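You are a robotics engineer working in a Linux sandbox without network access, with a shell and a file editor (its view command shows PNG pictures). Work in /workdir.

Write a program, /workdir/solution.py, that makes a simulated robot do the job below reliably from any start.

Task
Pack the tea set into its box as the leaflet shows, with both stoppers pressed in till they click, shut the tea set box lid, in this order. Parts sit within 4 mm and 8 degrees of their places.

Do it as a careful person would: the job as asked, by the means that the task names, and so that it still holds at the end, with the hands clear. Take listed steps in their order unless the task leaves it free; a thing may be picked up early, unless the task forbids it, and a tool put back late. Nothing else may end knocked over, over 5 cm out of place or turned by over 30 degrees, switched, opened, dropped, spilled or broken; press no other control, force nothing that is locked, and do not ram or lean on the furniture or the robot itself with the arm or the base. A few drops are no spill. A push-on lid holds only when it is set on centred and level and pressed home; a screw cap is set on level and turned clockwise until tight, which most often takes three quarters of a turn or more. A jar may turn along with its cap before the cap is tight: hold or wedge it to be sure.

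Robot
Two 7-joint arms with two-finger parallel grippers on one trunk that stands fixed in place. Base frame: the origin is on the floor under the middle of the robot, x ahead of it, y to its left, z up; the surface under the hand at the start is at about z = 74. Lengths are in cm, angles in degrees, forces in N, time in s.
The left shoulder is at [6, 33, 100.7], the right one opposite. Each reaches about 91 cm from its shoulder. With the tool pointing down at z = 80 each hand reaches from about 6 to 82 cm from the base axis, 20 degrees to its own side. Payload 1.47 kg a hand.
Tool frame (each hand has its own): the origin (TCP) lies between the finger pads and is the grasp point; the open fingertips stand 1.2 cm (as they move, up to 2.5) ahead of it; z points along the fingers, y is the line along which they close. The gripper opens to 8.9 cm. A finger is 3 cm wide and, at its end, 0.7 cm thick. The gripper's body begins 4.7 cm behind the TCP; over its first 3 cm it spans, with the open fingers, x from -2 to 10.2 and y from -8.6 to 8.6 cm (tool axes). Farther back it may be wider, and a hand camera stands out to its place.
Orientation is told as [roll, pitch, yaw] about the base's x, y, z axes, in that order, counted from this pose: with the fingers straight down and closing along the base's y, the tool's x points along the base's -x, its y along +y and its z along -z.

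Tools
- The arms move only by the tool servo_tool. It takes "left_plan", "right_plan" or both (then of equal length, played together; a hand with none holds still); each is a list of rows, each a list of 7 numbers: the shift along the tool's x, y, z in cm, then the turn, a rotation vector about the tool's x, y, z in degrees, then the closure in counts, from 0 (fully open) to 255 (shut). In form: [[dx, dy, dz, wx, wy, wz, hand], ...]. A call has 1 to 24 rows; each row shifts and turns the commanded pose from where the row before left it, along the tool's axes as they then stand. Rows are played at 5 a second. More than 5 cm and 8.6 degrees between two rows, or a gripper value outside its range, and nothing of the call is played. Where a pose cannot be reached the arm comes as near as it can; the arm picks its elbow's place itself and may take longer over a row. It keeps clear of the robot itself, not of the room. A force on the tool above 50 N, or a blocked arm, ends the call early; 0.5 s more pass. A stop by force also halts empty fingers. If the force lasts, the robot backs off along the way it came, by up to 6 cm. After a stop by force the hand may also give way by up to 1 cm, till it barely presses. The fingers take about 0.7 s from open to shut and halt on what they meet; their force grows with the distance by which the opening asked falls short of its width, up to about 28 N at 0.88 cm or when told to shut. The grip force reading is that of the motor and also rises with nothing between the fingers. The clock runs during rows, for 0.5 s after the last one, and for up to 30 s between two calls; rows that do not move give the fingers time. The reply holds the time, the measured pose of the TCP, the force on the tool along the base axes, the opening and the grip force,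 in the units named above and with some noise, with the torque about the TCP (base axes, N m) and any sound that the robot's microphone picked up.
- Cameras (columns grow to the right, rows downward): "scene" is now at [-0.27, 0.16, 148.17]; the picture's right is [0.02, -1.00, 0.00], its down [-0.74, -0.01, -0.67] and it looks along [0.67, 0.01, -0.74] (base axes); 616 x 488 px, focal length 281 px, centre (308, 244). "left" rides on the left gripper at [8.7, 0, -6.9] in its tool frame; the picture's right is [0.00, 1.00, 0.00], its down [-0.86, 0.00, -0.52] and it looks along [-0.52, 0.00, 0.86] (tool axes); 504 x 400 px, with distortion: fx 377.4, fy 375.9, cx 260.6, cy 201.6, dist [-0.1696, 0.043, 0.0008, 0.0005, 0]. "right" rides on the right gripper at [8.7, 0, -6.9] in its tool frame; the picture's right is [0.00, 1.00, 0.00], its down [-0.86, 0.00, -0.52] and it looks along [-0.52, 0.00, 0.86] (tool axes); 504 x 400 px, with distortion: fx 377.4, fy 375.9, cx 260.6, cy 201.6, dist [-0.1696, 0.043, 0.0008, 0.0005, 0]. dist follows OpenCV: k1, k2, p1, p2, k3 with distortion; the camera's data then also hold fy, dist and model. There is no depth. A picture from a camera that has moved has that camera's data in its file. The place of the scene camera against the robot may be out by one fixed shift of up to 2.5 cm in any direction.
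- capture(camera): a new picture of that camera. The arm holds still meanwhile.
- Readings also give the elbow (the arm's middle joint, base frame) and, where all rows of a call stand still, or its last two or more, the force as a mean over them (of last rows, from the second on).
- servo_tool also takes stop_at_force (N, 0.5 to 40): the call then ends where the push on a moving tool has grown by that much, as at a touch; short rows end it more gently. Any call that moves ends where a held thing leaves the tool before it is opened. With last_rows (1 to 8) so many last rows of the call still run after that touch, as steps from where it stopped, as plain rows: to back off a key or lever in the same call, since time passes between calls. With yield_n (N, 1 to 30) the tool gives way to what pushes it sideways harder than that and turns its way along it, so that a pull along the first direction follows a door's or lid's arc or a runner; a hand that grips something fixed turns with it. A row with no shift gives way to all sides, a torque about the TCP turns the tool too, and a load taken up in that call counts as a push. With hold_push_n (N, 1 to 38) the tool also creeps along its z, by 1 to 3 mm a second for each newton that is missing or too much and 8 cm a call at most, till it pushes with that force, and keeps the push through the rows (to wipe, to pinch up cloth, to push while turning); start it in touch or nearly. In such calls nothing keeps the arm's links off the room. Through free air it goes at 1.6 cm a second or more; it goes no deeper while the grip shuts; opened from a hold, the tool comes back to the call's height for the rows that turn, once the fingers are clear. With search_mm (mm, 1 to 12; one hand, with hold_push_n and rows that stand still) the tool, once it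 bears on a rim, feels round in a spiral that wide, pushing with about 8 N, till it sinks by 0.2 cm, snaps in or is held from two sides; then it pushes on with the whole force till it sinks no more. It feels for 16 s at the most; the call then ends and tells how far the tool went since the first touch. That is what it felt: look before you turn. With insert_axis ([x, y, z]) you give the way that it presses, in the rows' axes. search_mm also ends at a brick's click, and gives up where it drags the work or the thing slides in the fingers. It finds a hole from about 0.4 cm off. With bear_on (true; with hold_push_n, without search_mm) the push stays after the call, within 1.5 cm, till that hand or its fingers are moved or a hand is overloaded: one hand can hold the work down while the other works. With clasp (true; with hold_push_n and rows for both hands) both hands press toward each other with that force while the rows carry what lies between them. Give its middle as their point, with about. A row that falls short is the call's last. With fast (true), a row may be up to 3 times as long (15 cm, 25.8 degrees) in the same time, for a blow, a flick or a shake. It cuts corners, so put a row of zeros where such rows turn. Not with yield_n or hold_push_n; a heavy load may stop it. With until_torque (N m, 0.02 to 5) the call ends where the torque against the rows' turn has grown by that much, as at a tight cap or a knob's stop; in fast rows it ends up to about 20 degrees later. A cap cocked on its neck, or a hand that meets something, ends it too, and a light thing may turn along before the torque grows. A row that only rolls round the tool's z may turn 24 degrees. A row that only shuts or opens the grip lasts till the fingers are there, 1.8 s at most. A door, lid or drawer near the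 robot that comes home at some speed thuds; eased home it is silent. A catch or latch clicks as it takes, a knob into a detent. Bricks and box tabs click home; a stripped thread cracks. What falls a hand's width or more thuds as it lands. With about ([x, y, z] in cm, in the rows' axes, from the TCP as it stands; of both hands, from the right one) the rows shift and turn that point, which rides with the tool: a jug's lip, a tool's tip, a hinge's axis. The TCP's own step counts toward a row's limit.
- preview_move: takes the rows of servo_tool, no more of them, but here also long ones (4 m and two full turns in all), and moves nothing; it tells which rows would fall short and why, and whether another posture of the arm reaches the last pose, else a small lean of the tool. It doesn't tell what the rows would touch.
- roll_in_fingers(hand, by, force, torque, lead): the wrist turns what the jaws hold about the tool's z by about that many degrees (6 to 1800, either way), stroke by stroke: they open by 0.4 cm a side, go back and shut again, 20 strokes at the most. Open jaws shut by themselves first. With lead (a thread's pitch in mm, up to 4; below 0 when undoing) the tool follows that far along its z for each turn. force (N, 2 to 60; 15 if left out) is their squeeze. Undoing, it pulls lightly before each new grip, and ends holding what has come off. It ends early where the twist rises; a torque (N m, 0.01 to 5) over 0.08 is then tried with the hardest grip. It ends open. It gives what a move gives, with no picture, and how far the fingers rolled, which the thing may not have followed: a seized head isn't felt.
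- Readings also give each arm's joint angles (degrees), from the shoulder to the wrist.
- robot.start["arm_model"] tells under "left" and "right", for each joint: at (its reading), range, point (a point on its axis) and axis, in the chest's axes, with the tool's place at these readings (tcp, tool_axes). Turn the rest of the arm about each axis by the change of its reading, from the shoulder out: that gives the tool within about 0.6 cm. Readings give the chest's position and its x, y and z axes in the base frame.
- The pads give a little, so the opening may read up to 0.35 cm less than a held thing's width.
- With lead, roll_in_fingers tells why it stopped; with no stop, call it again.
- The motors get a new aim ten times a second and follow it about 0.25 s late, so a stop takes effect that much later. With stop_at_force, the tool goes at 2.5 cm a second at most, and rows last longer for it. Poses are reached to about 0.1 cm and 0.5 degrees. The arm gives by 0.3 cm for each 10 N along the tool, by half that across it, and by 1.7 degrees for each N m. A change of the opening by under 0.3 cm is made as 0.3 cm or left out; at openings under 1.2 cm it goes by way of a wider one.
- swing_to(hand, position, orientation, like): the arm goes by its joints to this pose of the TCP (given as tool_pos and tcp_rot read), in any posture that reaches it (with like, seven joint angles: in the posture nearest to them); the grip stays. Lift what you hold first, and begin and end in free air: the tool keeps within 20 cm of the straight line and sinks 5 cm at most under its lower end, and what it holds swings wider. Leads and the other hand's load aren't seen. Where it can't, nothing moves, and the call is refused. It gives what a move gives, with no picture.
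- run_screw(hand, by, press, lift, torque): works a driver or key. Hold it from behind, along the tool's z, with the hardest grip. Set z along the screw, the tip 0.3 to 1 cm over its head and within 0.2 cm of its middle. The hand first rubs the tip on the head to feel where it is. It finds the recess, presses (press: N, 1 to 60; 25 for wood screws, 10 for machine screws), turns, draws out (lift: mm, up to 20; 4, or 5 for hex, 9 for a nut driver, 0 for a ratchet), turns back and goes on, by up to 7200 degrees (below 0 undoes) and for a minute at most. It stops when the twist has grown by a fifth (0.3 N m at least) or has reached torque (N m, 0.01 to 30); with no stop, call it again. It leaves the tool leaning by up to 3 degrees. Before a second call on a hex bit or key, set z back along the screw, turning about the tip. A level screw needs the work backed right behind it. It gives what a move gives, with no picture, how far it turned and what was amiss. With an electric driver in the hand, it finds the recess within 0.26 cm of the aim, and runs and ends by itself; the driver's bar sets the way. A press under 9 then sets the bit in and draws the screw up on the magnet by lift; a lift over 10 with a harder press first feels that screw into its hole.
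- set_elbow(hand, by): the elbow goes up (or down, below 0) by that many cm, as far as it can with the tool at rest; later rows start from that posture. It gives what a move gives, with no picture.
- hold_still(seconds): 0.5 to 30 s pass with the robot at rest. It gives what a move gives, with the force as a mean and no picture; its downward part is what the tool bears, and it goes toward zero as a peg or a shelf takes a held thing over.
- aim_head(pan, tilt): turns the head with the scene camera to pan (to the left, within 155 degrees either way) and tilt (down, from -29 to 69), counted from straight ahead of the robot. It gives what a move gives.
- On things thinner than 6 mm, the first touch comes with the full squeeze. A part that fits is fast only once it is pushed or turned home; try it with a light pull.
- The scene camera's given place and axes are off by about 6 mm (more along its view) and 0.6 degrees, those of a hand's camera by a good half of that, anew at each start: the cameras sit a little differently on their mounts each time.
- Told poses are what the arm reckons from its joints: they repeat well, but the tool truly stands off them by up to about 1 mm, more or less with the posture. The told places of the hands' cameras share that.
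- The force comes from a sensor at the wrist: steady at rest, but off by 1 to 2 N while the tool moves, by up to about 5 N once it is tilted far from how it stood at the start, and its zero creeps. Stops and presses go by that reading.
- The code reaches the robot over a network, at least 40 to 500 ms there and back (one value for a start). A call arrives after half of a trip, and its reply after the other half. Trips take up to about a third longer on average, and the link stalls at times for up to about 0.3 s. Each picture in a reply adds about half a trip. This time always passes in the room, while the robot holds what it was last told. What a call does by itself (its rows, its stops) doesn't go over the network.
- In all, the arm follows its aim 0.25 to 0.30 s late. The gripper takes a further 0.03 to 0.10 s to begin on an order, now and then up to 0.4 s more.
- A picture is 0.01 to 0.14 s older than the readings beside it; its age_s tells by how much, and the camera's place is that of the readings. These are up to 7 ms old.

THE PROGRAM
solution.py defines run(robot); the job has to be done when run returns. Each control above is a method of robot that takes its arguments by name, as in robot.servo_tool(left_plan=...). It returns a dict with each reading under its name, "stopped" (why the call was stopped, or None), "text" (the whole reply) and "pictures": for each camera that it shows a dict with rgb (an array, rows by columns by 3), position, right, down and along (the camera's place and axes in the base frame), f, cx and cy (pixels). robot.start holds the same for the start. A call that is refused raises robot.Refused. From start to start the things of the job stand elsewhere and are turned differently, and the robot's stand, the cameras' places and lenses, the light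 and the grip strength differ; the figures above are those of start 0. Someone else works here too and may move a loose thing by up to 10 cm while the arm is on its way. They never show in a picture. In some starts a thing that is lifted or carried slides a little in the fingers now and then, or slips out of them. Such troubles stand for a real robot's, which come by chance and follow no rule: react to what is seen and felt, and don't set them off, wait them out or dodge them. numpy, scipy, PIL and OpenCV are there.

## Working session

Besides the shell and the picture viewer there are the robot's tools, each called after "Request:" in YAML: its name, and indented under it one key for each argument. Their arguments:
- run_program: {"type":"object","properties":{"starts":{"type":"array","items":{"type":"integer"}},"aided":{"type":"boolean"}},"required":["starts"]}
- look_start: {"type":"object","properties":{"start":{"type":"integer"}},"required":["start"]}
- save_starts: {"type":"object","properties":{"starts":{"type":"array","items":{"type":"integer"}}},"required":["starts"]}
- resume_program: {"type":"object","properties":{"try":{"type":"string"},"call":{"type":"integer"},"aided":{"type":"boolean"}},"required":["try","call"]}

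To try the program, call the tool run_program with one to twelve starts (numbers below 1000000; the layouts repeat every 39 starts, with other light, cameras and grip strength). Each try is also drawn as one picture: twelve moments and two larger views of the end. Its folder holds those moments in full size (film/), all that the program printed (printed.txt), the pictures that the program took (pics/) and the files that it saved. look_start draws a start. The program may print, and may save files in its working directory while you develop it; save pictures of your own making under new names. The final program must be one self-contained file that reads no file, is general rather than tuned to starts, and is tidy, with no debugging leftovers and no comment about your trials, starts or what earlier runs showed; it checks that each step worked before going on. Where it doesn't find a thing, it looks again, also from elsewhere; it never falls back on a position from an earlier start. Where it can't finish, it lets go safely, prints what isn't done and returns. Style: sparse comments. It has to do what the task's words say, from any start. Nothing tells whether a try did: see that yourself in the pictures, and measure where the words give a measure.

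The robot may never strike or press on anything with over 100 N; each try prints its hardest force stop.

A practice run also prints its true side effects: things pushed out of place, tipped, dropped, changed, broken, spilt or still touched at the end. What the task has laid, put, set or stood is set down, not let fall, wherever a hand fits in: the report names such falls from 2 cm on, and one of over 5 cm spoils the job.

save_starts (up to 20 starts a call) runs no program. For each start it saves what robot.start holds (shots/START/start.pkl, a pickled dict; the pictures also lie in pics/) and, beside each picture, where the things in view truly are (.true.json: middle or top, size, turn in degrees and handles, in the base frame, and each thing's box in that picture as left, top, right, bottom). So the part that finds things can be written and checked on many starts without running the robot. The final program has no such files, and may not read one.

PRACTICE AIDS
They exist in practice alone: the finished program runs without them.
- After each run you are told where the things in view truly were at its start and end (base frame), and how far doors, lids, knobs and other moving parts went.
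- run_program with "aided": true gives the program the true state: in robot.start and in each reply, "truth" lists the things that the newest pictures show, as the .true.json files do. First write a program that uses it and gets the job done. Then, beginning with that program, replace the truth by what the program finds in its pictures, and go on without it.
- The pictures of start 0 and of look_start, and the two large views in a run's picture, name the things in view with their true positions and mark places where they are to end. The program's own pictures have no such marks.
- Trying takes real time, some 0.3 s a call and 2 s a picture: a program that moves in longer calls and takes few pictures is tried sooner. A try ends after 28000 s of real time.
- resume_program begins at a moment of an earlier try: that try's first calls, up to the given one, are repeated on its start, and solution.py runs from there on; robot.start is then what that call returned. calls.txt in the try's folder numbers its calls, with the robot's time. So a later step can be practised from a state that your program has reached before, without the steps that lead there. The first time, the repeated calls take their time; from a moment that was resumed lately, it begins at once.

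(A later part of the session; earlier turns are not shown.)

```bash
cd /workdir; cat src/*.py | awk 'length>120 {print NR": "$0}'; cat dev/ed.py
```

```text
240:                                       (0.56, 2.15), (0.38, 2.6), (0.1, 2.74)], 1.15, 1.6, 2.15, (1.4, 1.3, 'celadon'), (),
294: LID_EDGES = np.concatenate([outline([(-HALF_X, 2 * HALF_Y, z), (HALF_X, 2 * HALF_Y, z)], 0.6, False) for z in (0, LID_DEPTH)])
316: LID_SIDES = [Handle((x * (HALF_X - LID_WALL / 2), y, 0.9), LID_WALL, (0,), True) for x in (1, -1) for y in (9, 12, 15, 19)]
583:         self.follow([frame(back * share * min(1, 4 / (norm(back) + 0.01))) @ self.pose for share in (0.3, 0.6, 1)], stop_at_force=12)
947:                 found += [(kind, frame([*view.point_at(view.project(point), floor + kind.patch[1])[0, :2], floor], turn))
962:             pixels = view.project(cells)[:, None] + (pixels - view.project(middle)) * view.scale(cells)[:, None, None] / scale
1038:     for one in sorted(sightings, key=lambda s: -s.score - 0.12 * s.kind.radius - 0.3 * (s.kind is BLACK_CADDY and s.score > 0.48)):
1223:         self.standing = [cuboid(self.leaflet @ frame(LEAFLET[0] * [0, 1, 0], (-30, 0, 0)), along, (-0.7, 20), (0, 31.5))]
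1321:         guesses = [(kind, pose) for kind, pose in blobs(view) if self.on_table(pose[:3, 3]) and view.depth(pose[:3, 3]) < 50]
1331:             part = min((p for p in self.loose() if p not in found), key=lambda p: norm(p.at - best.pose[:3, 3]), default=None)
1350:         taken = ndimage.binary_opening((self.on_table(self.cells, 1.5) & ~self.bare).reshape(self.SHAPE), np.ones((3, 3)))
1391:             return max(any_way_up(views, kind, starts, (1, 1, 0, 0, 0, 15), (0.8, 0.5, 0.3, 0.15)), key=lambda one: one[1])
1554:         return np.vstack([TRUNK] + [taken for other, taken in {**self.parked, **self.holds}.items() if other is not arm])
1601:         lid = cuboid(lid_frame(self.world.box, self.world.angle), (-HALF_X - 5, HALF_X + 5), (-9, 2 * HALF_Y + 4), (0, LID_DEPTH))
1603:             states = np.vstack([self.waypoints(ends, count, arm.load is not None), *arm.trail[-12:] * (arm.load is None)])
1611:             if path := lazy_path(length * (1 + height[:, None] + height), lambda i, j: free(nodes[i], nodes[j]), 300 + count):
1622:         near = [move for end in ends for d in (1.5, 3, 5, 9, 15, 24, 34) for move in (shifted(end, UP * d), backed_off(end, d))]
1626:         return 3 * sum(norm((states - state) * [1, 1, 1, 0.1, 0.15]) < 3.5 for other, state in self.setbacks if other is arm)
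1664:                 taking += 0.002 * away[..., 3] + 0.3 * (away[..., 3:].max(-1) > 8) + 0.4 * (norm(arm.state - arm.home) < 5)
1665:                 cost = taking[:, None] + putting + mismatch[..., None] + 0.003 * np.abs(takes[:, None, :, 3] - puts[..., 3])
1703:                 for take, taking in zip(takes, costs(arm, takes, 0) + np.abs(options[:, 1]) + 0.02 * np.abs(takes[:, 4] - 12)):
1710:                         puts = arm.chain.unwound(shifted(puts, places[:, :3] - np.c_[body.mean(1)[:, :2], body[..., 2].min(1)]))
1713:                                 + norm((puts - take)[:, :4] * [0.04, 0.04, 0, 0.008]) + np.linspace(0, 1.5, len(places)))
1733:             poses, costs = unhindered(np.array([part.pose @ frame((-5 * end, 0, 0), -far * end * a) @ frame((5 * end, 0, 0))
1738:             paths = [(np.mean(costs[last - 2:last + 2]) + 0.1 * last, apply(poses[:last + 1], [(4 * end, 2 * far, 1.5)])[:, 0], 1.15)
1753:             states = np.array([shifted(states, point - apply(tool_frame(states), face[:, None])[:, 0]) for point in path])
1806:         for (helper, arm), side, angle in itertools.product(itertools.permutations(self.arms), LID_SIDES, (92, 84, 68, 60)):
1811:                         second.cost -= min(self.link_room(arm, arm.chain.solve(second.state(self.world.box, angle)[None])[0])[0], 0)
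1988:             wanted = np.vstack([world.cells[(world.seen < passes) & world.on_table(world.cells, 2)][::3], *doubtful * 60])
2126:         firm, *slid = (fit_part(close, kind, start, (0.08, 0.05, rise, 0.3, 1 + 2 * jolted, 2 * turn), (0.25, 0.15, 0.1), True, pads)
2370:             arm.follow(tool_frame([shifted(move.state(world.box, a), aside) for a in np.linspace(3.6, -0.8, 16)]), stop_at_force=7)
2457:             for moves in sorted(lowest.values(), key=lambda moves: (len(moves), -norm(moves[-1].arm.chain.shoulder - behind))):
2473:         if inside := [part for part in parts if norm(part.at - self.world.seat_pose(seat)[:3, 3]) < 0.8 and not part.toppled]:
2557:             while seat := next((seat for seat in world.empty_seats() if tries[seat] < limit and world.ready_for(seat)), None):
2577:         undone += [f'the {seat.kind.name} may not sit right' for seat, count in self.resettings.items() if count > RESETTINGS]
def sub(f,a,b,n=1):
    f='/workdir/'+f; s=open(f).read(); assert s.count(a)>=1,(f,a); open(f,'w').write(s.replace(a,b,n))
def cut(f,a,b,new):
    f='/workdir/'+f; s=open(f).read(); i=s.index(a); j=s.index(b,i+1) if b else len(s); open(f,'w').write(s[:i]+new+s[j:])
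A,B,C,D,E,F,G,T='src/a_models.py src/b_arm.py src/c_vision.py src/d_scene.py src/e_world.py src/f_plan.py src/g_job.py dev/trace.py'.split()
```

```bash
cd /workdir; git -C /workdir status >/dev/null 2>&1; mkdir -p dev/bak; cp -r src dev/bak/src_c51; cat src/*.py | sed -n '944,949p;958,964p;1036,1040p;1221,1224p;1319,1333p;1349,1352p;1388,1392p'
```

```text
                point, turn = patch.mean(0), bearing(np.linalg.eigh(np.cov(patch[:, :2].T))[1][:, 1])
            if view.shows(point[None])[0] and all(norm(point - other) > 2.0 for other in taken):
                taken.append(point)
                found += [(kind, frame([*view.point_at(view.project(point), floor + kind.patch[1])[0, :2], floor], turn))
                          for kind in KINDS if kind.patch[0] == colour]
    return found
        (_, mask, _), = patches(view, [kind.colour], scale)
        mask = cv2.GaussianBlur(mask.astype(np.float32), (0, 0), 0.15 * scale)
        for score, pose in zip(scores, poses):
            pixels, normals = on_screen(view, silhouette(view, kind, pose, 28), pose)
            pixels = view.project(cells)[:, None] + (pixels - view.project(middle)) * view.scale(cells)[:, None, None] / scale
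            inside, outside = (view.sample(pixels + side * scale * normals, mask, 0) for side in (-0.35, 0.35))
            score += (inside - outside + np.minimum(contrast(view, pixels, normals, 0.35 * scale), 0.5)).mean(1)
    """The sightings in one list for each thing, the likeliest first."""
    groups, taken = [], np.zeros(view.covered.shape, np.uint8)
    for one in sorted(sightings, key=lambda s: -s.score - 0.12 * s.kind.radius - 0.3 * (s.kind is BLACK_CADDY and s.score > 0.48)):
        rivals = [group for group in groups
                  if norm((group[0].pose - one.pose)[:2, 3]) < 0.85 * (group[0].kind.radius + one.kind.radius)]
        # The strip beyond the leaflet, where other leaflets stand, is kept clear as well.
        along = (-22, 90) if self.leaflet[1, 3] < self.box[1, 3] else (-90, 22)
        self.standing = [cuboid(self.leaflet @ frame(LEAFLET[0] * [0, 1, 0], (-30, 0, 0)), along, (-0.7, 20), (0, 31.5))]
        self.room = [cuboid(frame(), (self.front, back), (-150, self.left), (0, TABLE)),
    def note(self, view):
        """Enter what a picture shows: the parts on the table, and where it is bare."""
        guesses = [(kind, pose) for kind, pose in blobs(view) if self.on_table(pose[:3, 3]) and view.depth(pose[:3, 3]) < 50]
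        expected = [part for part in self.loose()
                    if self.on_table(part.at) and not part.toppled and self.in_view(view, part.at[None])[0]]
        sightings = [one for one in judge(view, guesses + [(part.kind, part.pose) for part in expected])
                     if self.on_table(one.pose[:3, 3], 0.5)
                     and not within(one.pose[:3, 3], [part for part in self.parts if part.toppled])
                     and all(kind is not one.kind or norm(at - one.pose[:3, 3]) > 1.5 for kind, at in self.mirages)]
        found = []
        for group in detect(view, sightings):
            best = group[0]
            part = min((p for p in self.loose() if p not in found), key=lambda p: norm(p.at - best.pose[:3, 3]), default=None)
            if part is None or norm(part.at - best.pose[:3, 3]) > 2.5:
                if (best.shown < 0.85 and best.score < 0.7) or (best.score < 0.6 and not self.missing()[best.kind]):
                self.bare |= norm((self.cells - top)[:, :2]) < r + 1.5 + 0.5 * (top[2] - TABLE)
        taken = ndimage.binary_opening((self.on_table(self.cells, 1.5) & ~self.bare).reshape(self.SHAPE), np.ones((3, 3)))
        taken[0, 0] = True
        self.clutter = np.maximum(ndimage.distance_transform_edt(~taken) - 1, 0)
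            for turns in (leanings(kind, [lean]) for lean in (0, 180, *SIDE_RESTS.get(kind, []))):
                height = -apply(turns[0], kind.body - UP * kind.height / 2)[:, 2].min()
                starts += placings(views, kind, turns, point + grid(across, across, [height]))
            return max(any_way_up(views, kind, starts, (1, 1, 0, 0, 0, 15), (0.8, 0.5, 0.3, 0.15)), key=lambda one: one[1])
        cells = point + grid(across, across, np.arange(-0.5, 5.1, 0.5))
```

```bash
cd /workdir; cat > dev/c52.py <<'EOF'
from ed import *
sub(A, """                                      (0.56, 2.15), (0.38, 2.6), (0.1, 2.74)], 1.15, 1.6, 2.15, (1.4, 1.3, 'celadon'), (),
               outline(circle(0.16, 1.33, 8, (1.02, 0))), 360)""", """                                      (0.56, 2.15), (0.38, 2.6), (0.1, 2.74)], 1.15, 1.6, 2.15,
               (1.4, 1.3, 'celadon'), (), outline(circle(0.16, 1.33, 8, (1.02, 0))), 360)""")
sub(A, "z)], 0.6, False) for z in (0, LID_DEPTH)])", "z)], 0.6, False)\n                            for z in (0, LID_DEPTH)])")
sub(A, "(0,), True) for x in (1, -1)", "(0,), True)\n             for x in (1, -1)")
sub(B, """        self.follow([frame(back * share * min(1, 4 / (norm(back) + 0.01))) @ self.pose for share in (0.3, 0.6, 1)], stop_at_force=12)
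""", """        back *= min(1, 4 / (norm(back) + 0.01))
        self.follow([frame(back * share) @ self.pose for share in (0.3, 0.6, 1)], stop_at_force=12)
""")
sub(C, """                found += [(kind, frame([*view.point_at(view.project(point), floor + kind.patch[1])[0, :2], floor], turn))
                          for kind in KINDS if kind.patch[0] == colour]
""", """                for kind in (kind for kind in KINDS if kind.patch[0] == colour):
                    x, y, _ = view.point_at(view.project(point), floor + kind.patch[1])[0]
                    found.append((kind, frame((x, y, floor), turn)))
""")
sub(C, """            pixels = view.project(cells)[:, None] + (pixels - view.project(middle)) * view.scale(cells)[:, None, None] / scale
""", """            shape = (pixels - view.project(middle)) / scale
            pixels = view.project(cells)[:, None] + shape * view.scale(cells)[:, None, None]
""")
sub(C, """    groups, taken = [], np.zeros(view.covered.shape, np.uint8)
    for one in sorted(sightings, key=lambda s: -s.score - 0.12 * s.kind.radius - 0.3 * (s.kind is BLACK_CADDY and s.score > 0.48)):
""", """    def rank(one):
        return -one.score - 0.12 * one.kind.radius - 0.3 * (one.kind is BLACK_CADDY and one.score > 0.48)

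    groups, taken = [], np.zeros(view.covered.shape, np.uint8)
    for one in sorted(sightings, key=rank):
""")
sub(E, """        self.standing = [cuboid(self.leaflet @ frame(LEAFLET[0] * [0, 1, 0], (-30, 0, 0)), along, (-0.7, 20), (0, 31.5))]
""", """        face = self.leaflet @ frame(LEAFLET[0] * [0, 1, 0], (-30, 0, 0))
        self.standing = [cuboid(face, along, (-0.7, 20), (0, 31.5))]
""")
sub(E, "in blobs(view) if self.on_table(pose[:3, 3]) and", "in blobs(view)\n                   if self.on_table(pose[:3, 3]) and")
sub(E, """            part = min((p for p in self.loose() if p not in found), key=lambda p: norm(p.at - best.pose[:3, 3]), default=None)
""", """            others = [part for part in self.loose() if part not in found]
            part = min(others, key=lambda other: norm(other.at - best.pose[:3, 3]), default=None)
""")
sub(E, """        taken = ndimage.binary_opening((self.on_table(self.cells, 1.5) & ~self.bare).reshape(self.SHAPE), np.ones((3, 3)))
""", """        taken = (self.on_table(self.cells, 1.5) & ~self.bare).reshape(self.SHAPE)
        taken = ndimage.binary_opening(taken, np.ones((3, 3)))
""")
sub(E, """            return max(any_way_up(views, kind, starts, (1, 1, 0, 0, 0, 15), (0.8, 0.5, 0.3, 0.15)), key=lambda one: one[1])
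""", """            fits = any_way_up(views, kind, starts, (1, 1, 0, 0, 0, 15), (0.8, 0.5, 0.3, 0.15))
            return max(fits, key=lambda found: found[1])
""")
sub(F, """        return np.vstack([TRUNK] + [taken for other, taken in {**self.parked, **self.holds}.items() if other is not arm])
""", """        taken = {**self.parked, **self.holds}
        return np.vstack([TRUNK] + [balls for other, balls in taken.items() if other is not arm])
""")
sub(F, """        lid = cuboid(lid_frame(self.world.box, self.world.angle), (-HALF_X - 5, HALF_X + 5), (-9, 2 * HALF_Y + 4), (0, LID_DEPTH))
""", """        lid = cuboid(lid_frame(self.world.box, self.world.angle),
                     (-HALF_X - 5, HALF_X + 5), (-9, 2 * HALF_Y + 4), (0, LID_DEPTH))
        loaded = arm.load is not None
""")
sub(F, "self.waypoints(ends, count, arm.load is not None), *arm.trail[-12:] * (arm.load is None)])", "self.waypoints(ends, count, loaded), *([] if loaded else arm.trail[-12:])])")
sub(F, """* shyness * (arm.load is not None)
            if path := lazy_path(length * (1 + height[:, None] + height), lambda""", """* shyness * loaded
            length *= 1 + height[:, None] + height
            if path := lazy_path(length, lambda""")
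sub(F, "24, 34) for move in (shifted", "24, 34)\n                for move in (shifted")
sub(F, "0.15]) < 3.5 for other, state in self.setbacks", "0.15]) < 3.5\n                       for other, state in self.setbacks")
sub(F, """                taking += 0.002 * away[..., 3] + 0.3 * (away[..., 3:].max(-1) > 8) + 0.4 * (norm(arm.state - arm.home) < 5)
                cost = taking[:, None] + putting + mismatch[..., None] + 0.003 * np.abs(takes[:, None, :, 3] - puts[..., 3])
""", """                at_home = norm(arm.state - arm.home) < 5
                taking += 0.002 * away[..., 3] + 0.3 * (away[..., 3:].max(-1) > 8) + 0.4 * at_home
                turning = np.abs(takes[:, None, :, 3] - puts[..., 3])
                cost = taking[:, None] + putting + mismatch[..., None] + 0.003 * turning
""")
sub(F, """                for take, taking in zip(takes, costs(arm, takes, 0) + np.abs(options[:, 1]) + 0.02 * np.abs(takes[:, 4] - 12)):
""", """                takings = costs(arm, takes, 0) + np.abs(options[:, 1]) + 0.02 * np.abs(takes[:, 4] - 12)
                for take, taking in zip(takes, takings):
""")
sub(F, """                        puts = arm.chain.unwound(shifted(puts, places[:, :3] - np.c_[body.mean(1)[:, :2], body[..., 2].min(1)]))
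""", """                        foot = np.c_[body.mean(1)[:, :2], body[..., 2].min(1)]
                        puts = arm.chain.unwound(shifted(puts, places[:, :3] - foot))
""")
sub(F, """0.008]) + np.linspace(0, 1.5, len(places)))""", """0.008])
                                + np.linspace(0, 1.5, len(places)))""")
sub(F, """            poses, costs = unhindered(np.array([part.pose @ frame((-5 * end, 0, 0), -far * end * a) @ frame((5 * end, 0, 0))
                                                for a in range(0, 56, 5)])), []
""", """            turns = [frame((-5 * end, 0, 0), -far * end * a) @ frame((5 * end, 0, 0)) for a in range(0, 56, 5)]
            poses, costs = unhindered(part.pose @ np.array(turns)), []
""")
sub(F, """            paths = [(np.mean(costs[last - 2:last + 2]) + 0.1 * last, apply(poses[:last + 1], [(4 * end, 2 * far, 1.5)])[:, 0], 1.15)
""", """            hook = apply(poses, [(4 * end, 2 * far, 1.5)])[:, 0]
            paths = [(np.mean(costs[last - 2:last + 2]) + 0.1 * last, hook[:last + 1], 1.15)
""")
sub(F, """            states = np.array([shifted(states, point - apply(tool_frame(states), face[:, None])[:, 0]) for point in path])
""", """            touch = apply(tool_frame(states), face[:, None])[:, 0]
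            states = np.array([shifted(states, point - touch) for point in path])
""")
sub(F, """        for (helper, arm), side, angle in itertools.product(itertools.permutations(self.arms), LID_SIDES, (92, 84, 68, 60)):
""", """        pairs = itertools.permutations(self.arms)
        for (helper, arm), side, angle in itertools.product(pairs, LID_SIDES, (92, 84, 68, 60)):
""")
sub(F, """                    with self.supposing(angle, self.taken_up(first, HOVER)):
                        second.cost -= min(self.link_room(arm, arm.chain.solve(second.state(self.world.box, angle)[None])[0])[0], 0)
""", """                    joints = arm.posture_at(second.state(self.world.box, angle))[0]
                    with self.supposing(angle, self.taken_up(first, HOVER)):
                        second.cost -= min(self.link_room(arm, joints[None])[0], 0)
""")
sub(G, """            wanted = np.vstack([world.cells[(world.seen < passes) & world.on_table(world.cells, 2)][::3], *doubtful * 60])
""", """            unseen = world.cells[(world.seen < passes) & world.on_table(world.cells, 2)]
            wanted = np.vstack([unseen[::3], *doubtful * 60])
""")
sub(G, """2 * turn), (0.25, 0.15, 0.1), True, pads)
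                       for start, rise in starts)""", """2 * turn),
                                (0.25, 0.15, 0.1), True, pads) for start, rise in starts)""")
sub(G, """            arm.follow(tool_frame([shifted(move.state(world.box, a), aside) for a in np.linspace(3.6, -0.8, 16)]), stop_at_force=7)
""", """            easing = [shifted(move.state(world.box, a), aside) for a in np.linspace(3.6, -0.8, 16)]
            arm.follow(tool_frame(easing), stop_at_force=7)
""")
sub(G, """            for moves in sorted(lowest.values(), key=lambda moves: (len(moves), -norm(moves[-1].arm.chain.shoulder - behind))):
""", """            for moves in sorted(lowest.values(), key=lambda m: (len(m), -norm(m[-1].arm.chain.shoulder - behind))):
""")
sub(G, """        if inside := [part for part in parts if norm(part.at - self.world.seat_pose(seat)[:3, 3]) < 0.8 and not part.toppled]:
""", """        place = self.world.seat_pose(seat)[:3, 3]
        if inside := [part for part in parts if norm(part.at - place) < 0.8 and not part.toppled]:
""")
sub(G, """            while seat := next((seat for seat in world.empty_seats() if tries[seat] < limit and world.ready_for(seat)), None):
                tries[seat] += 1
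                if self.attempt(self.bring_lid_to, LID_OPEN):
                    self.attempt(self.fill, seat)
""", """            while seats := [seat for seat in world.empty_seats() if tries[seat] < limit and world.ready_for(seat)]:
                tries[seats[0]] += 1
                if self.attempt(self.bring_lid_to, LID_OPEN):
                    self.attempt(self.fill, seats[0])
""")
sub(G, "may not sit right' for seat, count", "may not sit right'\n                   for seat, count")
# the scoop: of fits that agree alike, the one nearest to where it should lie
sub(G, """        part.pose, agree = max(fits, key=lambda found: found[1])
        for view in views if len""", """        part.pose, agree = max(fits, key=lambda found: (
            found[1] - 0.015 * lean_of(found[0]) - 0.1 * norm(found[0][:3, 3] - part.at)))
        for view in views if len""")
EOF
cd dev; python3 c52.py && cd .. && sh dev/build.sh && python3 dev/lint.py | tr '\n' ';'; cd dev; timeout 560 ./py mock.py 3 15 8 2>&1 | cut -c1-250
```

```text
once: ['__post_init__'];attr never read: [];undefined: set();2620 lines; >120: 0 max 120 comments 62;3 calls 318 pics 46 cpu 27 lid 0 LEFT ['pot'] S:pitcher | S:scoop | hook r -25 | Lr92 | Ll0 | !318 The tea set is packed and the lid is shut.
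15 calls 373 pics 54 cpu 51 lid 0 LEFT ['pot'] S:white caddy | S:pot | S:tea petx2 | Lr68 | Ll68 | Lr0 | !373 The tea set is packed and the lid is shut.
8 calls 380 pics 51 cpu 40 lid 0 LEFT ['pot'] S:black stopper | S:pot lidx2 | Lr20 | S:cup | Lr0 | !380 The tea set is packed and the lid is shut.
```

Request:
run_program:
  starts: [234,235,236,237,238,239,240,243,244,245,246,247]
  aided: true

```text
start 234: the program ran to its end; ended at 884 s after 457 calls; force stops 0; side effects: none; picture: runs/067_start234/film.png
truly, at the start (base frame, cm): tea set box middle [56.5, 5.6, 75.8], turned -88.0 degrees; celadon pot middle [64.1, 32.8, 76.4], turned -117.0 degrees; celadon pitcher middle [69.2, -37.2, 76.6], turned 175.0 degrees; celadon strainer middle [40.4, -30.1, 75.2], turned 56.0 degrees; small caddy middle [83.7, 30.9, 76.5], turned 15.0 degrees; small caddy middle [57.8, -36.2, 76.5], turned 163.0 degrees; celadon cup middle [47.7, 43.6, 75.5], turned 175.0 degrees; celadon cup middle [52.0, 29.8, 75.5], turned -87.0 degrees; celadon cup middle [43.2, 30.6, 75.5], turned 148.0 degrees; celadon cup middle [38.8, -10.7, 75.5], turned 126.0 degrees; celadon cup middle [55.6, -19.6, 75.5], turned 71.0 degrees; celadon cup middle [43.1, -20.7, 75.5], turned -48.0 degrees; clay tea pet middle [39.6, 21.5, 75.4], turned 4.0 degrees; clay lid rest middle [43.4, -39.1, 75.3], turned -105.0 degrees; bamboo scoop middle [68.6, -21.6, 74.7], turned -62.0 degrees; caddy stopper middle [40.4, 41.1, 75.1], turned 120.0 degrees
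truly, at the end (base frame, cm): tea set box middle [56.5, 5.7, 75.8], turned -88.0 degrees; celadon pot middle [62.2, 9.6, 77.2], turned -87.0 degrees; celadon pot lid middle [62.3, 8.9, 80.0], turned -86.0 degrees; celadon pitcher middle [62.7, -0.2, 77.4], turned -87.0 degrees; celadon strainer middle [62.9, 0.0, 80.2], turned 58.0 degrees; small caddy middle [62.0, 19.5, 77.3], turned 3.0 degrees; small caddy middle [63.3, -7.8, 77.3], turned -165.0 degrees; celadon cup middle [49.6, 2.4, 77.4], turned 177.0 degrees; celadon cup middle [49.4, 8.3, 77.4], turned 165.0 degrees; celadon cup middle [49.1, 14.2, 77.4], turned -157.0 degrees; celadon cup middle [49.8, -3.3, 77.4], turned -45.0 degrees; bamboo scoop middle [55.3, 5.2, 77.5], turned -88.0 degrees; caddy stopper middle [62.0, 19.5, 80.1], turned 123.0 degrees; caddy stopper middle [63.3, -7.8, 80.1], turned -165.0 degrees; tea set box lid middle [56.5, 5.7, 81.1], turned to -0.0 degrees (shut 0.0, open 108.0); cup box middle [45.5, -54.5, 76.2], turned -87.0 degrees
truly, parts that move: tea set box lid turns from 0 (shut) to 108 (open) degrees: -0 at the start, -0 to -0 on the way, -0 at the end
[457] The tea set is packed and the lid is shut.
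calls 457 pics 78 cpu 51

start 235: the program ran to its end; ended at 622 s after 411 calls; force stops 0; side effects: none; picture: runs/067_start235/film.png
truly, at the start (base frame, cm): tea set box middle [45.1, -5.3, 75.8], turned -90.0 degrees; celadon pot middle [64.2, 17.1, 76.4], turned 40.0 degrees; celadon pot lid middle [50.9, 24.6, 75.4], turned -2.0 degrees; celadon pitcher middle [51.0, -31.0, 76.6], turned -63.0 degrees; celadon strainer middle [62.3, -32.1, 75.2], turned 54.0 degrees; small caddy middle [31.8, 21.4, 76.5], turned -128.0 degrees; small caddy middle [42.3, -52.3, 76.5], turned 105.0 degrees; celadon cup middle [28.5, -1.1, 75.5], turned -75.0 degrees; celadon cup middle [42.4, 21.4, 75.5], turned -2.0 degrees; celadon cup middle [33.2, 30.4, 75.5], turned -120.0 degrees; celadon cup middle [49.5, -41.4, 75.5], turned 59.0 degrees; celadon cup middle [36.7, -31.0, 75.5], turned 76.0 degrees; celadon cup middle [31.7, -40.0, 75.5], turned 31.0 degrees; clay tea pet middle [67.0, 30.4, 75.4], turned -111.0 degrees; clay lid rest middle [53.6, -49.8, 75.3], turned 173.0 degrees; bamboo scoop middle [62.4, -49.2, 74.7], turned -71.0 degrees
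truly, at the end (base frame, cm): tea set box middle [45.1, -5.3, 75.8], turned -90.0 degrees; celadon pot middle [51.2, -1.6, 77.2], turned -90.0 degrees; celadon pitcher middle [51.1, -11.4, 77.4], turned -90.0 degrees; celadon strainer middle [51.1, -11.3, 80.2], turned 54.0 degrees; small caddy middle [51.2, -19.1, 77.3], turned 105.0 degrees; celadon cup middle [38.0, 9.3, 77.4], turned -105.0 degrees; celadon cup middle [38.1, 3.4, 77.4], turned 73.0 degrees; celadon cup middle [38.1, -2.3, 77.4], turned -120.0 degrees; clay tea pet middle [44.1, 6.7, 77.6], turned -89.0 degrees; bamboo scoop middle [43.8, -5.8, 77.5], turned -90.0 degrees; caddy stopper middle [51.2, -19.1, 80.1], turned 37.0 degrees; tea set box lid middle [45.1, -5.3, 81.1], turned to -0.0 degrees (shut 0.0, open 108.0); cup box middle [35.5, -64.5, 76.2], turned -87.0 degrees; tea brick middle [45.0, -64.5, 75.3], turned -87.0 degrees
truly, parts that move: tea set box lid turns from 0 (shut) to 108 (open) degrees: -0 at the start, -0 to -0 on the way, -0 at the end
[411] The tea set is packed and the lid is shut.
calls 411 pics 76 cpu 41

start 236: the program ran to its end; ended at 569 s after 396 calls; force stops 0; side effects: none; picture: runs/067_start236/film.png
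truly, at the start (base frame, cm): tea set box middle [46.8, -1.5, 75.8], turned -91.0 degrees; celadon pot middle [65.6, 35.8, 76.4], turned 66.0 degrees; celadon pot lid middle [45.3, 22.4, 75.4], turned -139.0 degrees; celadon pitcher middle [50.4, -27.3, 76.6], turned 12.0 degrees; celadon strainer middle [54.6, -38.3, 75.2], turned -61.0 degrees; small caddy middle [47.2, 30.1, 76.5], turned 95.0 degrees; small caddy middle [39.3, -27.6, 76.5], turned 48.0 degrees; celadon cup middle [64.5, 23.0, 75.5], turned 77.0 degrees; celadon cup middle [34.2, 27.4, 75.5], turned 54.0 degrees; celadon cup middle [29.5, 11.0, 75.5], turned 42.0 degrees; celadon cup middle [29.7, -14.4, 75.5], turned 92.0 degrees; celadon cup middle [40.1, -47.5, 75.5], turned -106.0 degrees; celadon cup middle [44.5, -38.2, 75.5], turned 66.0 degrees; clay tea pet middle [31.6, 35.9, 75.4], turned 138.0 degrees; clay lid rest middle [33.3, -39.2, 75.3], turned -125.0 degrees; bamboo scoop middle [62.5, -32.8, 74.7], turned -91.0 degrees
truly, at the end (base frame, cm): tea set box middle [46.8, -1.5, 75.8], turned -91.0 degrees; small caddy middle [52.8, -15.3, 77.3], turned 47.0 degrees; celadon cup middle [39.5, -15.9, 77.4], turned 106.0 degrees; celadon cup middle [39.6, -10.1, 77.4], turned -76.0 degrees; clay lid rest middle [45.8, -13.5, 77.5], turned -132.0 degrees; tea set box lid middle [46.8, -1.5, 81.1], turned to -0.0 degrees (shut 0.0, open 108.0); cup box middle [35.5, -59.5, 76.2], turned -87.0 degrees; tea brick middle [45.0, -59.5, 75.3], turned -87.0 degrees
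truly, parts that move: tea set box lid turns from 0 (shut) to 108 (open) degrees: -0 at the start, -0 to -0 on the way, -0 at the end
[214] Setback: the lid rest is not where it was seen
[396] The tea set is packed and the lid is shut.
calls 396 pics 73 cpu 38

start 237: the program ran to its end; ended at 688 s after 429 calls; force stops 0; side effects: none; picture: runs/067_start237/film.png
truly, at the start (base frame, cm): tea set box middle [70.0, 4.5, 75.8], turned -94.0 degrees; celadon pot middle [86.0, 35.2, 76.4], turned -88.0 degrees; celadon pot lid middle [68.9, 29.1, 75.4], turned -174.0 degrees; celadon pitcher middle [72.2, -20.6, 76.6], turned 83.0 degrees; celadon strainer middle [78.0, -40.3, 75.2], turned -128.0 degrees; small caddy middle [74.1, 38.5, 76.5], turned -108.0 degrees; small caddy middle [51.4, -30.0, 76.5], turned -132.0 degrees; celadon cup middle [51.5, 43.2, 75.5], turned 24.0 degrees; celadon cup middle [75.5, 30.0, 75.5], turned 177.0 degrees; celadon cup middle [48.0, 27.4, 75.5], turned 100.0 degrees; celadon cup middle [55.6, -20.2, 75.5], turned 75.0 degrees; celadon cup middle [73.2, -29.4, 75.5], turned -53.0 degrees; celadon cup middle [61.8, -34.0, 75.5], turned 179.0 degrees; clay tea pet middle [64.6, 42.2, 75.4], turned 24.0 degrees; clay lid rest middle [52.8, -40.8, 75.3], turned 54.0 degrees; bamboo scoop middle [81.9, -28.5, 74.7], turned -92.0 degrees
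truly, at the end (base frame, cm): tea set box middle [70.0, 4.5, 75.8], turned -94.0 degrees; celadon pot middle [76.2, 7.7, 77.2], turned -93.0 degrees; celadon pot lid middle [76.1, 7.1, 80.0], turned -94.0 degrees; celadon pitcher middle [75.5, -2.0, 77.4], turned -97.0 degrees; celadon strainer middle [75.4, -1.8, 80.2], turned -112.0 degrees; small caddy middle [76.9, 17.8, 77.3], turned -145.0 degrees; small caddy middle [75.0, -9.5, 77.3], turned -136.0 degrees; celadon cup middle [63.6, 13.8, 77.4], turned 35.0 degrees; celadon cup middle [63.1, 8.1, 77.4], turned -171.0 degrees; celadon cup middle [62.7, 2.1, 77.4], turned 145.0 degrees; celadon cup middle [62.3, -3.8, 77.4], turned 174.0 degrees; bamboo scoop middle [68.6, 4.1, 77.5], turned -94.0 degrees; caddy stopper middle [76.9, 17.8, 80.1], turned 90.0 degrees; caddy stopper middle [75.0, -9.5, 80.1], turned 129.0 degrees; tea set box lid middle [69.9, 4.5, 81.1], turned to -0.0 degrees (shut 0.0, open 108.0)
truly, parts that move: tea set box lid turns from 0 (shut) to 108 (open) degrees: -0 at the start, -0 to -0 on the way, -0 at the end
[429] The tea set is packed and the lid is shut.
calls 429 pics 78 cpu 39

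start 238: the program ran to its end; ended at 724 s after 483 calls; force stops 0; side effects: none; picture: runs/067_start238/film.png
truly, at the start (base frame, cm): tea set box middle [66.1, -5.8, 75.8], turned -91.0 degrees; celadon pot middle [86.5, 33.0, 76.4], turned -74.0 degrees; celadon pot lid middle [78.0, 18.8, 75.4], turned 164.0 degrees; celadon pitcher middle [70.7, -31.9, 76.6], turned -111.0 degrees; celadon strainer middle [71.8, -51.6, 75.2], turned 21.0 degrees; small caddy middle [61.6, 36.6, 76.5], turned -82.0 degrees; small caddy middle [68.7, -41.6, 76.5], turned 152.0 degrees; celadon cup middle [50.6, 20.1, 75.5], turned 129.0 degrees; celadon cup middle [61.9, 28.9, 75.5], turned 85.0 degrees; celadon cup middle [50.3, 29.5, 75.5], turned 12.0 degrees; celadon cup middle [49.2, -3.6, 75.5], turned 33.0 degrees; celadon cup middle [58.0, -30.0, 75.5], turned 86.0 degrees; celadon cup middle [49.4, -49.2, 75.5], turned 125.0 degrees; clay tea pet middle [77.4, 30.3, 75.4], turned -179.0 degrees; clay lid rest middle [61.3, -51.6, 75.3], turned 86.0 degrees; bamboo scoop middle [81.5, -42.0, 74.7], turned 108.0 degrees
truly, at the end (base frame, cm): tea set box middle [66.1, -5.8, 75.8], turned -91.0 degrees; celadon pot middle [72.2, -2.2, 77.2], turned -91.0 degrees; celadon pot lid middle [72.1, -3.0, 80.0], turned -92.0 degrees; celadon pitcher middle [72.1, -12.0, 77.4], turned -95.0 degrees; celadon strainer middle [72.1, -12.0, 80.2], turned 39.0 degrees; celadon cup middle [59.0, -2.8, 77.4], turned 142.0 degrees; celadon cup middle [59.1, 3.0, 77.4], turned 85.0 degrees; celadon cup middle [59.0, -8.7, 77.4], turned 107.0 degrees; clay tea pet middle [65.4, 6.2, 77.6], turned 179.0 degrees; clay lid rest middle [65.1, -17.9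, 77.5], turned 85.0 degrees; bamboo scoop middle [64.8, -6.2, 77.5], turned 89.0 degrees; tea set box lid middle [66.1, -5.8, 81.1], turned to -0.0 degrees (shut 0.0, open 108.0)
truly, parts that move: tea set box lid turns from 0 (shut) to 108 (open) degrees: -0 at the start, -0 to -0 on the way, -0 at the end
[103] Setback: lifting the pitcher was stopped: stopped in row 5 (right hand): the held thing left the tool; the commanded pose is now the measured one
[120] Setback: lifting the pitcher was stopped: stopped in row 5 (right hand): the held thing left the tool; the commanded pose is now the measured one
[185] Setback: lifting the pot was stopped: stopped in row 5 (left hand): the held thing left the tool; the commanded pose is now the measured one
[483] The tea set is packed and the lid is shut.
calls 483 pics 95 cpu 43

start 239: the program ran to its end; ended at 674 s after 421 calls; force stops 0; side effects: none; picture: runs/067_start239/film.png
truly, at the start (base frame, cm): tea set box middle [63.7, 9.3, 75.8], turned -91.0 degrees; celadon pot middle [79.8, 41.4, 76.4], turned -126.0 degrees; celadon pot lid middle [43.9, 35.8, 75.4], turned 92.0 degrees; celadon pitcher middle [67.2, -13.9, 76.6], turned 102.0 degrees; celadon strainer middle [74.9, -33.6, 75.2], turned 123.0 degrees; small caddy middle [65.9, 44.6, 76.5], turned 85.0 degrees; small caddy middle [64.2, -24.4, 76.5], turned 19.0 degrees; celadon cup middle [52.2, 32.3, 75.5], turned 93.0 degrees; celadon cup middle [54.4, 44.6, 75.5], turned 101.0 degrees; celadon cup middle [68.7, 35.9, 75.5], turned 51.0 degrees; celadon cup middle [58.9, -14.1, 75.5], turned 85.0 degrees; celadon cup middle [42.0, -28.4, 75.5], turned 12.0 degrees; celadon cup middle [50.5, -21.4, 75.5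], turned -152.0 degrees; clay tea pet middle [46.4, 44.2, 75.4], turned -99.0 degrees; clay lid rest middle [59.2, -37.1, 75.3], turned -30.0 degrees; bamboo scoop middle [76.3, -16.6, 74.7], turned 103.0 degrees
truly, at the end (base frame, cm): tea set box middle [63.7, 9.3, 75.8], turned -91.0 degrees; celadon pot middle [69.7, 12.7, 77.2], turned -91.0 degrees; celadon pot lid middle [69.9, 12.1, 80.0], turned -91.0 degrees; celadon pitcher middle [69.7, 3.1, 77.4], turned -90.0 degrees; celadon strainer middle [69.6, 3.1, 80.2], turned 166.0 degrees; small caddy middle [70.1, 22.9, 77.3], turned 55.0 degrees; small caddy middle [69.4, -4.5, 77.3], turned 48.0 degrees; celadon cup middle [56.8, 18.2, 77.4], turned 92.0 degrees; celadon cup middle [56.7, 12.4, 77.4], turned 50.0 degrees; celadon cup middle [56.5, 0.7, 77.4], turned 11.0 degrees; celadon cup middle [56.5, 6.5, 77.4], turned -155.0 degrees; bamboo scoop middle [62.4, 8.9, 77.5], turned 89.0 degrees; caddy stopper middle [70.1, 22.9, 80.1], turned 21.0 degrees; caddy stopper middle [69.4, -4.5, 80.1], turned -165.0 degrees; tea set box lid middle [63.7, 9.3, 81.1], turned to -0.0 degrees (shut 0.0, open 108.0); cup box middle [50.5, -49.5, 76.2], turned -87.0 degrees
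truly, parts that move: tea set box lid turns from 0 (shut) to 108 (open) degrees: -0 at the start, -0 to -0 on the way, -0 at the end
[421] The tea set is packed and the lid is shut.
calls 421 pics 74 cpu 42

start 240: the program ran to its end; ended at 801 s after 507 calls; force stops 0; side effects: none; picture: runs/067_start240/film.png
truly, at the start (base frame, cm): tea set box middle [55.0, -1.0, 75.8], turned -90.0 degrees; celadon pot middle [80.2, 22.2, 76.4], turned -146.0 degrees; celadon pot lid middle [60.6, 22.7, 75.4], turned 159.0 degrees; celadon pitcher middle [60.0, -25.4, 76.6], turned 42.0 degrees; celadon strainer middle [47.4, -40.9, 75.2], turned -77.0 degrees; small caddy middle [49.4, 26.7, 76.5], turned -71.0 degrees; small caddy middle [65.3, -44.4, 76.5], turned -152.0 degrees; celadon cup middle [38.4, 12.0, 75.5], turned -28.0 degrees; celadon cup middle [38.5, 24.0, 75.5], turned 42.0 degrees; celadon cup middle [47.7, 37.7, 75.5], turned 159.0 degrees; celadon cup middle [48.8, -24.9, 75.5], turned -106.0 degrees; celadon cup middle [47.7, -32.6, 75.5], turned 88.0 degrees; celadon cup middle [36.9, -26.2, 75.5], turned -21.0 degrees; clay tea pet middle [68.6, 23.3, 75.4], turned -84.0 degrees; clay lid rest middle [64.3, -36.0, 75.3], turned -80.0 degrees; bamboo scoop middle [71.2, -28.1, 74.7], turned -99.0 degrees
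truly, at the end (base frame, cm): tea set box middle [55.1, -1.0, 75.8], turned -90.0 degrees; celadon pot middle [61.2, 2.7, 77.2], turned -91.0 degrees; celadon pitcher middle [61.1, -7.0, 77.4], turned -88.0 degrees; celadon strainer middle [61.3, -7.1, 80.2], turned -91.0 degrees; small caddy middle [61.2, -14.8, 77.3], turned -153.0 degrees; celadon cup middle [48.1, 2.1, 77.4], turned 17.0 degrees; celadon cup middle [48.1, 8.0, 77.4], turned 175.0 degrees; clay tea pet middle [54.3, 11.1, 77.6], turned -91.0 degrees; bamboo scoop middle [53.8, -2.0, 77.9], turned -90.0 degrees; caddy stopper middle [61.2, -14.8, 80.1], turned -82.0 degrees; tea set box lid middle [55.1, -1.0, 81.1], turned to -0.0 degrees (shut 0.0, open 108.0); cup box middle [45.5, -59.5, 76.2], turned -87.0 degrees
truly, parts that move: tea set box lid turns from 0 (shut) to 108 (open) degrees: -0 at the start, -0 to -0 on the way, -0 at the end
[117] Setback: lifting the white caddy was stopped: stopped in row 5 (right hand): the held thing left the tool; the commanded pose is now the measured one
[507] The tea set is packed and the lid is shut.
calls 507 pics 93 cpu 63

start 243: the program ran to its end; ended at 729 s after 464 calls; force stops 0; side effects: none; picture: runs/067_start243/film.png
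truly, at the start (base frame, cm): tea set box middle [57.5, 14.1, 75.8], turned -84.0 degrees; celadon pot middle [69.9, 49.6, 76.4], turned -159.0 degrees; celadon pot lid middle [48.7, 38.5, 75.4], turned 166.0 degrees; celadon pitcher middle [62.3, -10.3, 76.6], turned -85.0 degrees; celadon strainer middle [55.5, -34.0, 75.2], turned -69.0 degrees; small caddy middle [39.0, 30.7, 76.5], turned 64.0 degrees; small caddy middle [58.3, -18.5, 76.5], turned 2.0 degrees; celadon cup middle [40.2, 41.1, 75.5], turned 11.0 degrees; celadon cup middle [39.7, 21.0, 75.5], turned 81.0 degrees; celadon cup middle [79.5, 34.6, 75.5], turned -143.0 degrees; celadon cup middle [38.3, -6.0, 75.5], turned -56.0 degrees; celadon cup middle [53.7, -10.7, 75.5], turned 103.0 degrees; celadon cup middle [40.1, 7.9, 75.5], turned 90.0 degrees; clay tea pet middle [56.2, 43.4, 75.4], turned -117.0 degrees; clay lid rest middle [48.6, -18.4, 75.3], turned 151.0 degrees; bamboo scoop middle [70.3, -24.4, 74.7], turned 96.0 degrees
truly, at the end (base frame, cm): tea set box middle [57.5, 14.1, 75.8], turned -84.0 degrees; tea set box lid middle [57.5, 14.1, 81.1], turned to -0.0 degrees (shut 0.0, open 108.0); cup box middle [45.5, -44.5, 76.2], turned -87.0 degrees; brown carton left bottom flap middle [45.8, -63.0, 74.8], turned to 0.0 degrees (shut 90.0, open 0.0)
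truly, parts that move: tea set box lid turns from 0 (shut) to 108 (open) degrees: -0 at the start, -0 to -0 on the way, -0 at the end; brown carton left bottom flap turns from 90 (shut) to 0 (open) degrees: 0 at the start, 0 to 0 on the way, 0 at the end
[464] The tea set is packed and the lid is shut.
calls 464 pics 83 cpu 47

start 244: the program ran to its end; ended at 944 s after 638 calls; force stops 0; side effects: none; picture: runs/067_start244/film.png
truly, at the start (base frame, cm): tea set box middle [51.8, 8.2, 75.8], turned -91.0 degrees; celadon pot middle [66.0, 42.2, 76.4], turned -90.0 degrees; celadon pot lid middle [55.6, 35.1, 75.4], turned 72.0 degrees; celadon pitcher middle [64.2, -16.9, 76.6], turned 23.0 degrees; celadon strainer middle [61.0, -30.3, 75.2], turned 63.0 degrees; small caddy middle [81.2, 39.2, 76.5], turned 156.0 degrees; small caddy middle [58.6, -40.0, 76.5], turned 7.0 degrees; celadon cup middle [48.6, 33.2, 75.5], turned 86.0 degrees; celadon cup middle [57.6, 46.4, 75.5], turned 107.0 degrees; celadon cup middle [40.0, 35.2, 75.5], turned 169.0 degrees; celadon cup middle [50.1, -17.3, 75.5], turned 73.0 degrees; celadon cup middle [42.0, -26.9, 75.5], turned -68.0 degrees; celadon cup middle [40.9, -18.7, 75.5], turned 8.0 degrees; clay lid rest middle [52.5, -32.7, 75.3], turned 48.0 degrees; bamboo scoop middle [74.2, -15.0, 74.7], turned 85.0 degrees; caddy stopper middle [66.1, 31.2, 75.1], turned 87.0 degrees
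truly, at the end (base frame, cm): tea set box middle [51.9, 8.2, 75.8], turned -91.0 degrees; celadon pot middle [57.9, 11.6, 77.2], turned -91.0 degrees; celadon pot lid middle [57.8, 11.0, 80.0], turned -91.0 degrees; celadon pitcher middle [57.8, 1.9, 77.4], turned -92.0 degrees; celadon strainer middle [57.8, 1.9, 80.2], turned 75.0 degrees; small caddy middle [58.0, 21.8, 77.3], turned -165.0 degrees; small caddy middle [57.8, -5.7, 77.3], turned 37.0 degrees; celadon cup middle [45.0, 16.9, 77.4], turned 179.0 degrees; celadon cup middle [44.9, 11.2, 77.4], turned -178.0 degrees; celadon cup middle [44.7, -0.6, 77.4], turned 73.0 degrees; celadon cup middle [44.8, 5.4, 77.4], turned 10.0 degrees; bamboo scoop middle [50.5, 7.6, 77.5], turned -91.0 degrees; caddy stopper middle [58.0, 21.8, 80.1], turned 86.0 degrees; caddy stopper middle [57.8, -5.7, 80.1], turned 99.0 degrees; tea set box lid middle [51.8, 8.2, 81.1], turned to -0.0 degrees (shut 0.0, open 108.0); cup box middle [45.5, -49.5, 76.2], turned -87.0 degrees
truly, parts that move: tea set box lid turns from 0 (shut) to 108 (open) degrees: -0 at the start, -0 to -0 on the way, -0 at the end
[136] Setback: lifting the white caddy was stopped: stopped in row 5 (right hand): the held thing left the tool; the commanded pose is now the measured one
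[638] The tea set is packed and the lid is shut.
calls 638 pics 112 cpu 68

start 245: the program ran to its end; ended at 715 s after 445 calls; force stops 0; side effects: none; picture: runs/067_start245/film.png
truly, at the start (base frame, cm): tea set box middle [65.5, 3.0, 75.8], turned -95.0 degrees; celadon pot middle [70.2, 39.4, 76.4], turned 163.0 degrees; celadon pot lid middle [46.1, 8.2, 75.4], turned 92.0 degrees; celadon pitcher middle [70.8, -25.9, 76.6], turned -101.0 degrees; celadon strainer middle [74.6, -38.1, 75.2], turned -146.0 degrees; small caddy middle [44.7, 38.4, 76.5], turned 50.0 degrees; small caddy middle [53.3, -24.1, 76.5], turned 0.0 degrees; celadon cup middle [52.2, 27.3, 75.5], turned -125.0 degrees; celadon cup middle [58.7, 40.2, 75.5], turned 121.0 degrees; celadon cup middle [43.6, 28.8, 75.5], turned -160.0 degrees; celadon cup middle [43.3, -22.8, 75.5], turned -167.0 degrees; celadon cup middle [53.8, -31.3, 75.5], turned 175.0 degrees; celadon cup middle [45.5, -5.3, 75.5], turned -76.0 degrees; clay tea pet middle [71.6, 28.7, 75.4], turned -25.0 degrees; clay lid rest middle [53.4, -39.4, 75.3], turned -178.0 degrees; bamboo scoop middle [77.6, -23.9, 74.7], turned -93.0 degrees
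truly, at the end (base frame, cm): tea set box middle [65.5, 3.0, 75.8], turned -95.0 degrees; celadon pot middle [71.8, 6.0, 77.2], turned -96.0 degrees; celadon pot lid middle [71.6, 5.4, 80.0], turned -94.0 degrees; celadon pitcher middle [71.0, -3.8, 77.4], turned -95.0 degrees; celadon strainer middle [70.9, -3.7, 80.2], turned -137.0 degrees; small caddy middle [72.8, 16.0, 77.3], turned 15.0 degrees; small caddy middle [70.2, -11.1, 77.3], turned -6.0 degrees; celadon cup middle [59.3, 12.3, 77.4], turned -116.0 degrees; celadon cup middle [58.2, 0.8, 77.4], turned 115.0 degrees; celadon cup middle [58.8, 6.6, 77.4], turned -167.0 degrees; celadon cup middle [57.7, -5.0, 77.4], turned -172.0 degrees; bamboo scoop middle [64.2, 2.6, 77.5], turned -95.0 degrees; caddy stopper middle [72.8, 16.0, 80.1], turned -4.0 degrees; caddy stopper middle [70.2, -11.1, 80.1], turned -99.0 degrees; tea set box lid middle [65.5, 3.0, 81.1], turned to -0.0 degrees (shut 0.0, open 108.0); cup box middle [50.5, -54.5, 76.2], turned -87.0 degrees
truly, parts that move: tea set box lid turns from 0 (shut) to 108 (open) degrees: -0 at the start, -0 to -0 on the way, -0 at the end
[142] Setback: the pitcher does not sit well
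[445] The tea set is packed and the lid is shut.
calls 445 pics 81 cpu 43

start 246: the program ran to its end; ended at 846 s after 524 calls; force stops 0; side effects: none; picture: runs/067_start246/film.png
truly, at the start (base frame, cm): tea set box middle [54.8, -5.7, 75.8], turned -91.0 degrees; celadon pot middle [67.3, 28.3, 76.4], turned 92.0 degrees; celadon pitcher middle [70.6, -48.8, 76.6], turned 6.0 degrees; celadon strainer middle [63.3, -38.9, 75.2], turned -108.0 degrees; small caddy middle [49.7, -38.8, 76.5], turned 112.0 degrees; celadon cup middle [53.6, 22.9, 75.5], turned 157.0 degrees; celadon cup middle [37.9, -4.5, 75.5], turned -124.0 degrees; celadon cup middle [40.4, 22.3, 75.5], turned 177.0 degrees; celadon cup middle [51.3, -53.7, 75.5], turned 14.0 degrees; celadon cup middle [39.6, -47.7, 75.5], turned 127.0 degrees; celadon cup middle [50.4, -30.1, 75.5], turned 88.0 degrees; clay tea pet middle [39.3, 11.2, 75.4], turned -176.0 degrees; clay lid rest middle [40.7, -36.2, 75.3], turned -156.0 degrees; bamboo scoop middle [73.0, -35.5, 74.7], turned -93.0 degrees; caddy stopper middle [40.5, 33.7, 75.1], turned 21.0 degrees; caddy stopper middle [62.1, -49.9, 75.1], turned 42.0 degrees
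truly, at the end (base frame, cm): tea set box middle [55.0, -5.6, 75.8], turned -91.0 degrees; celadon pot middle [61.0, -2.0, 77.2], turned -89.0 degrees; celadon pot lid middle [60.9, -2.7, 80.0], turned -89.0 degrees; celadon pitcher middle [60.9, -11.7, 77.4], turned -90.0 degrees; celadon strainer middle [61.0, -11.7, 80.2], turned -108.0 degrees; celadon cup middle [47.9, 3.3, 77.4], turned -129.0 degrees; celadon cup middle [47.9, -2.5, 77.4], turned -168.0 degrees; clay tea pet middle [54.3, 6.4, 77.6], turned 179.0 degrees; clay lid rest middle [53.9, -17.5, 77.5], turned -157.0 degrees; bamboo scoop middle [53.7, -6.1, 77.5], turned -90.0 degrees; tea set box lid middle [54.9, -5.6, 81.1], turned to -0.0 degrees (shut 0.0, open 108.0); cup box middle [45.5, -64.5, 76.2], turned -87.0 degrees
truly, parts that move: tea set box lid turns from 0 (shut) to 108 (open) degrees: -0 at the start, -0 to -0 on the way, -0 at the end
[228] Setback: the pitcher is not where it was seen
[524] The tea set is packed and the lid is shut.
calls 524 pics 95 cpu 67

start 247: the program ran to its end; ended at 876 s after 480 calls; force stops 0; side effects: none; picture: runs/067_start247/film.png
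truly, at the start (base frame, cm): tea set box middle [58.4, -3.2, 75.8], turned -88.0 degrees; celadon pot middle [62.8, 26.0, 76.4], turned 127.0 degrees; celadon pot lid middle [73.1, 35.6, 75.4], turned -26.0 degrees; celadon pitcher middle [55.1, -37.3, 76.6], turned -1.0 degrees; celadon strainer middle [61.1, -49.7, 75.2], turned 83.0 degrees; small caddy middle [75.3, 26.0, 76.5], turned -67.0 degrees; small caddy middle [70.2, -49.7, 76.5], turned 99.0 degrees; celadon cup middle [40.9, 9.7, 75.5], turned 159.0 degrees; celadon cup middle [47.3, 33.0, 75.5], turned -134.0 degrees; celadon cup middle [43.4, 22.3, 75.5], turned 107.0 degrees; celadon cup middle [42.7, -31.0, 75.5], turned 150.0 degrees; celadon cup middle [41.6, -22.4, 75.5], turned -7.0 degrees; celadon cup middle [43.1, -42.6, 75.5], turned 19.0 degrees; clay tea pet middle [52.7, 19.7, 75.4], turned 161.0 degrees; clay lid rest middle [54.1, -27.3, 75.3], turned -159.0 degrees; bamboo scoop middle [69.0, -37.5, 74.7], turned -100.0 degrees
truly, at the end (base frame, cm): tea set box middle [58.5, -3.1, 75.8], turned -88.0 degrees; celadon pot middle [64.4, 0.8, 77.2], turned -88.0 degrees; celadon pot lid middle [64.4, 0.1, 80.0], turned -88.0 degrees; celadon pitcher middle [64.6, -9.0, 77.4], turned -88.0 degrees; celadon strainer middle [64.7, -9.0, 80.2], turned 88.0 degrees; small caddy middle [64.2, 10.7, 77.3], turned -94.0 degrees; small caddy middle [65.0, -16.5, 77.3], turned 101.0 degrees; clay lid rest middle [57.8, -15.1, 77.5], turned -158.0 degrees; bamboo scoop middle [57.2, -3.6, 77.5], turned -88.0 degrees; caddy stopper middle [64.2, 10.7, 80.1], turned 9.0 degrees; caddy stopper middle [65.0, -16.5, 80.1], turned 164.0 degrees; tea set box lid middle [58.4, -3.1, 81.1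], turned to -0.0 degrees (shut 0.0, open 108.0); cup box middle [45.5, -59.5, 76.2], turned -87.0 degrees
truly, parts that move: tea set box lid turns from 0 (shut) to 108 (open) degrees: -0 at the start, -0 to -0 on the way, -0 at the end
[130] Setback: the pitcher is not where it was seen
[480] The tea set is packed and the lid is shut.
calls 480 pics 89 cpu 59
```

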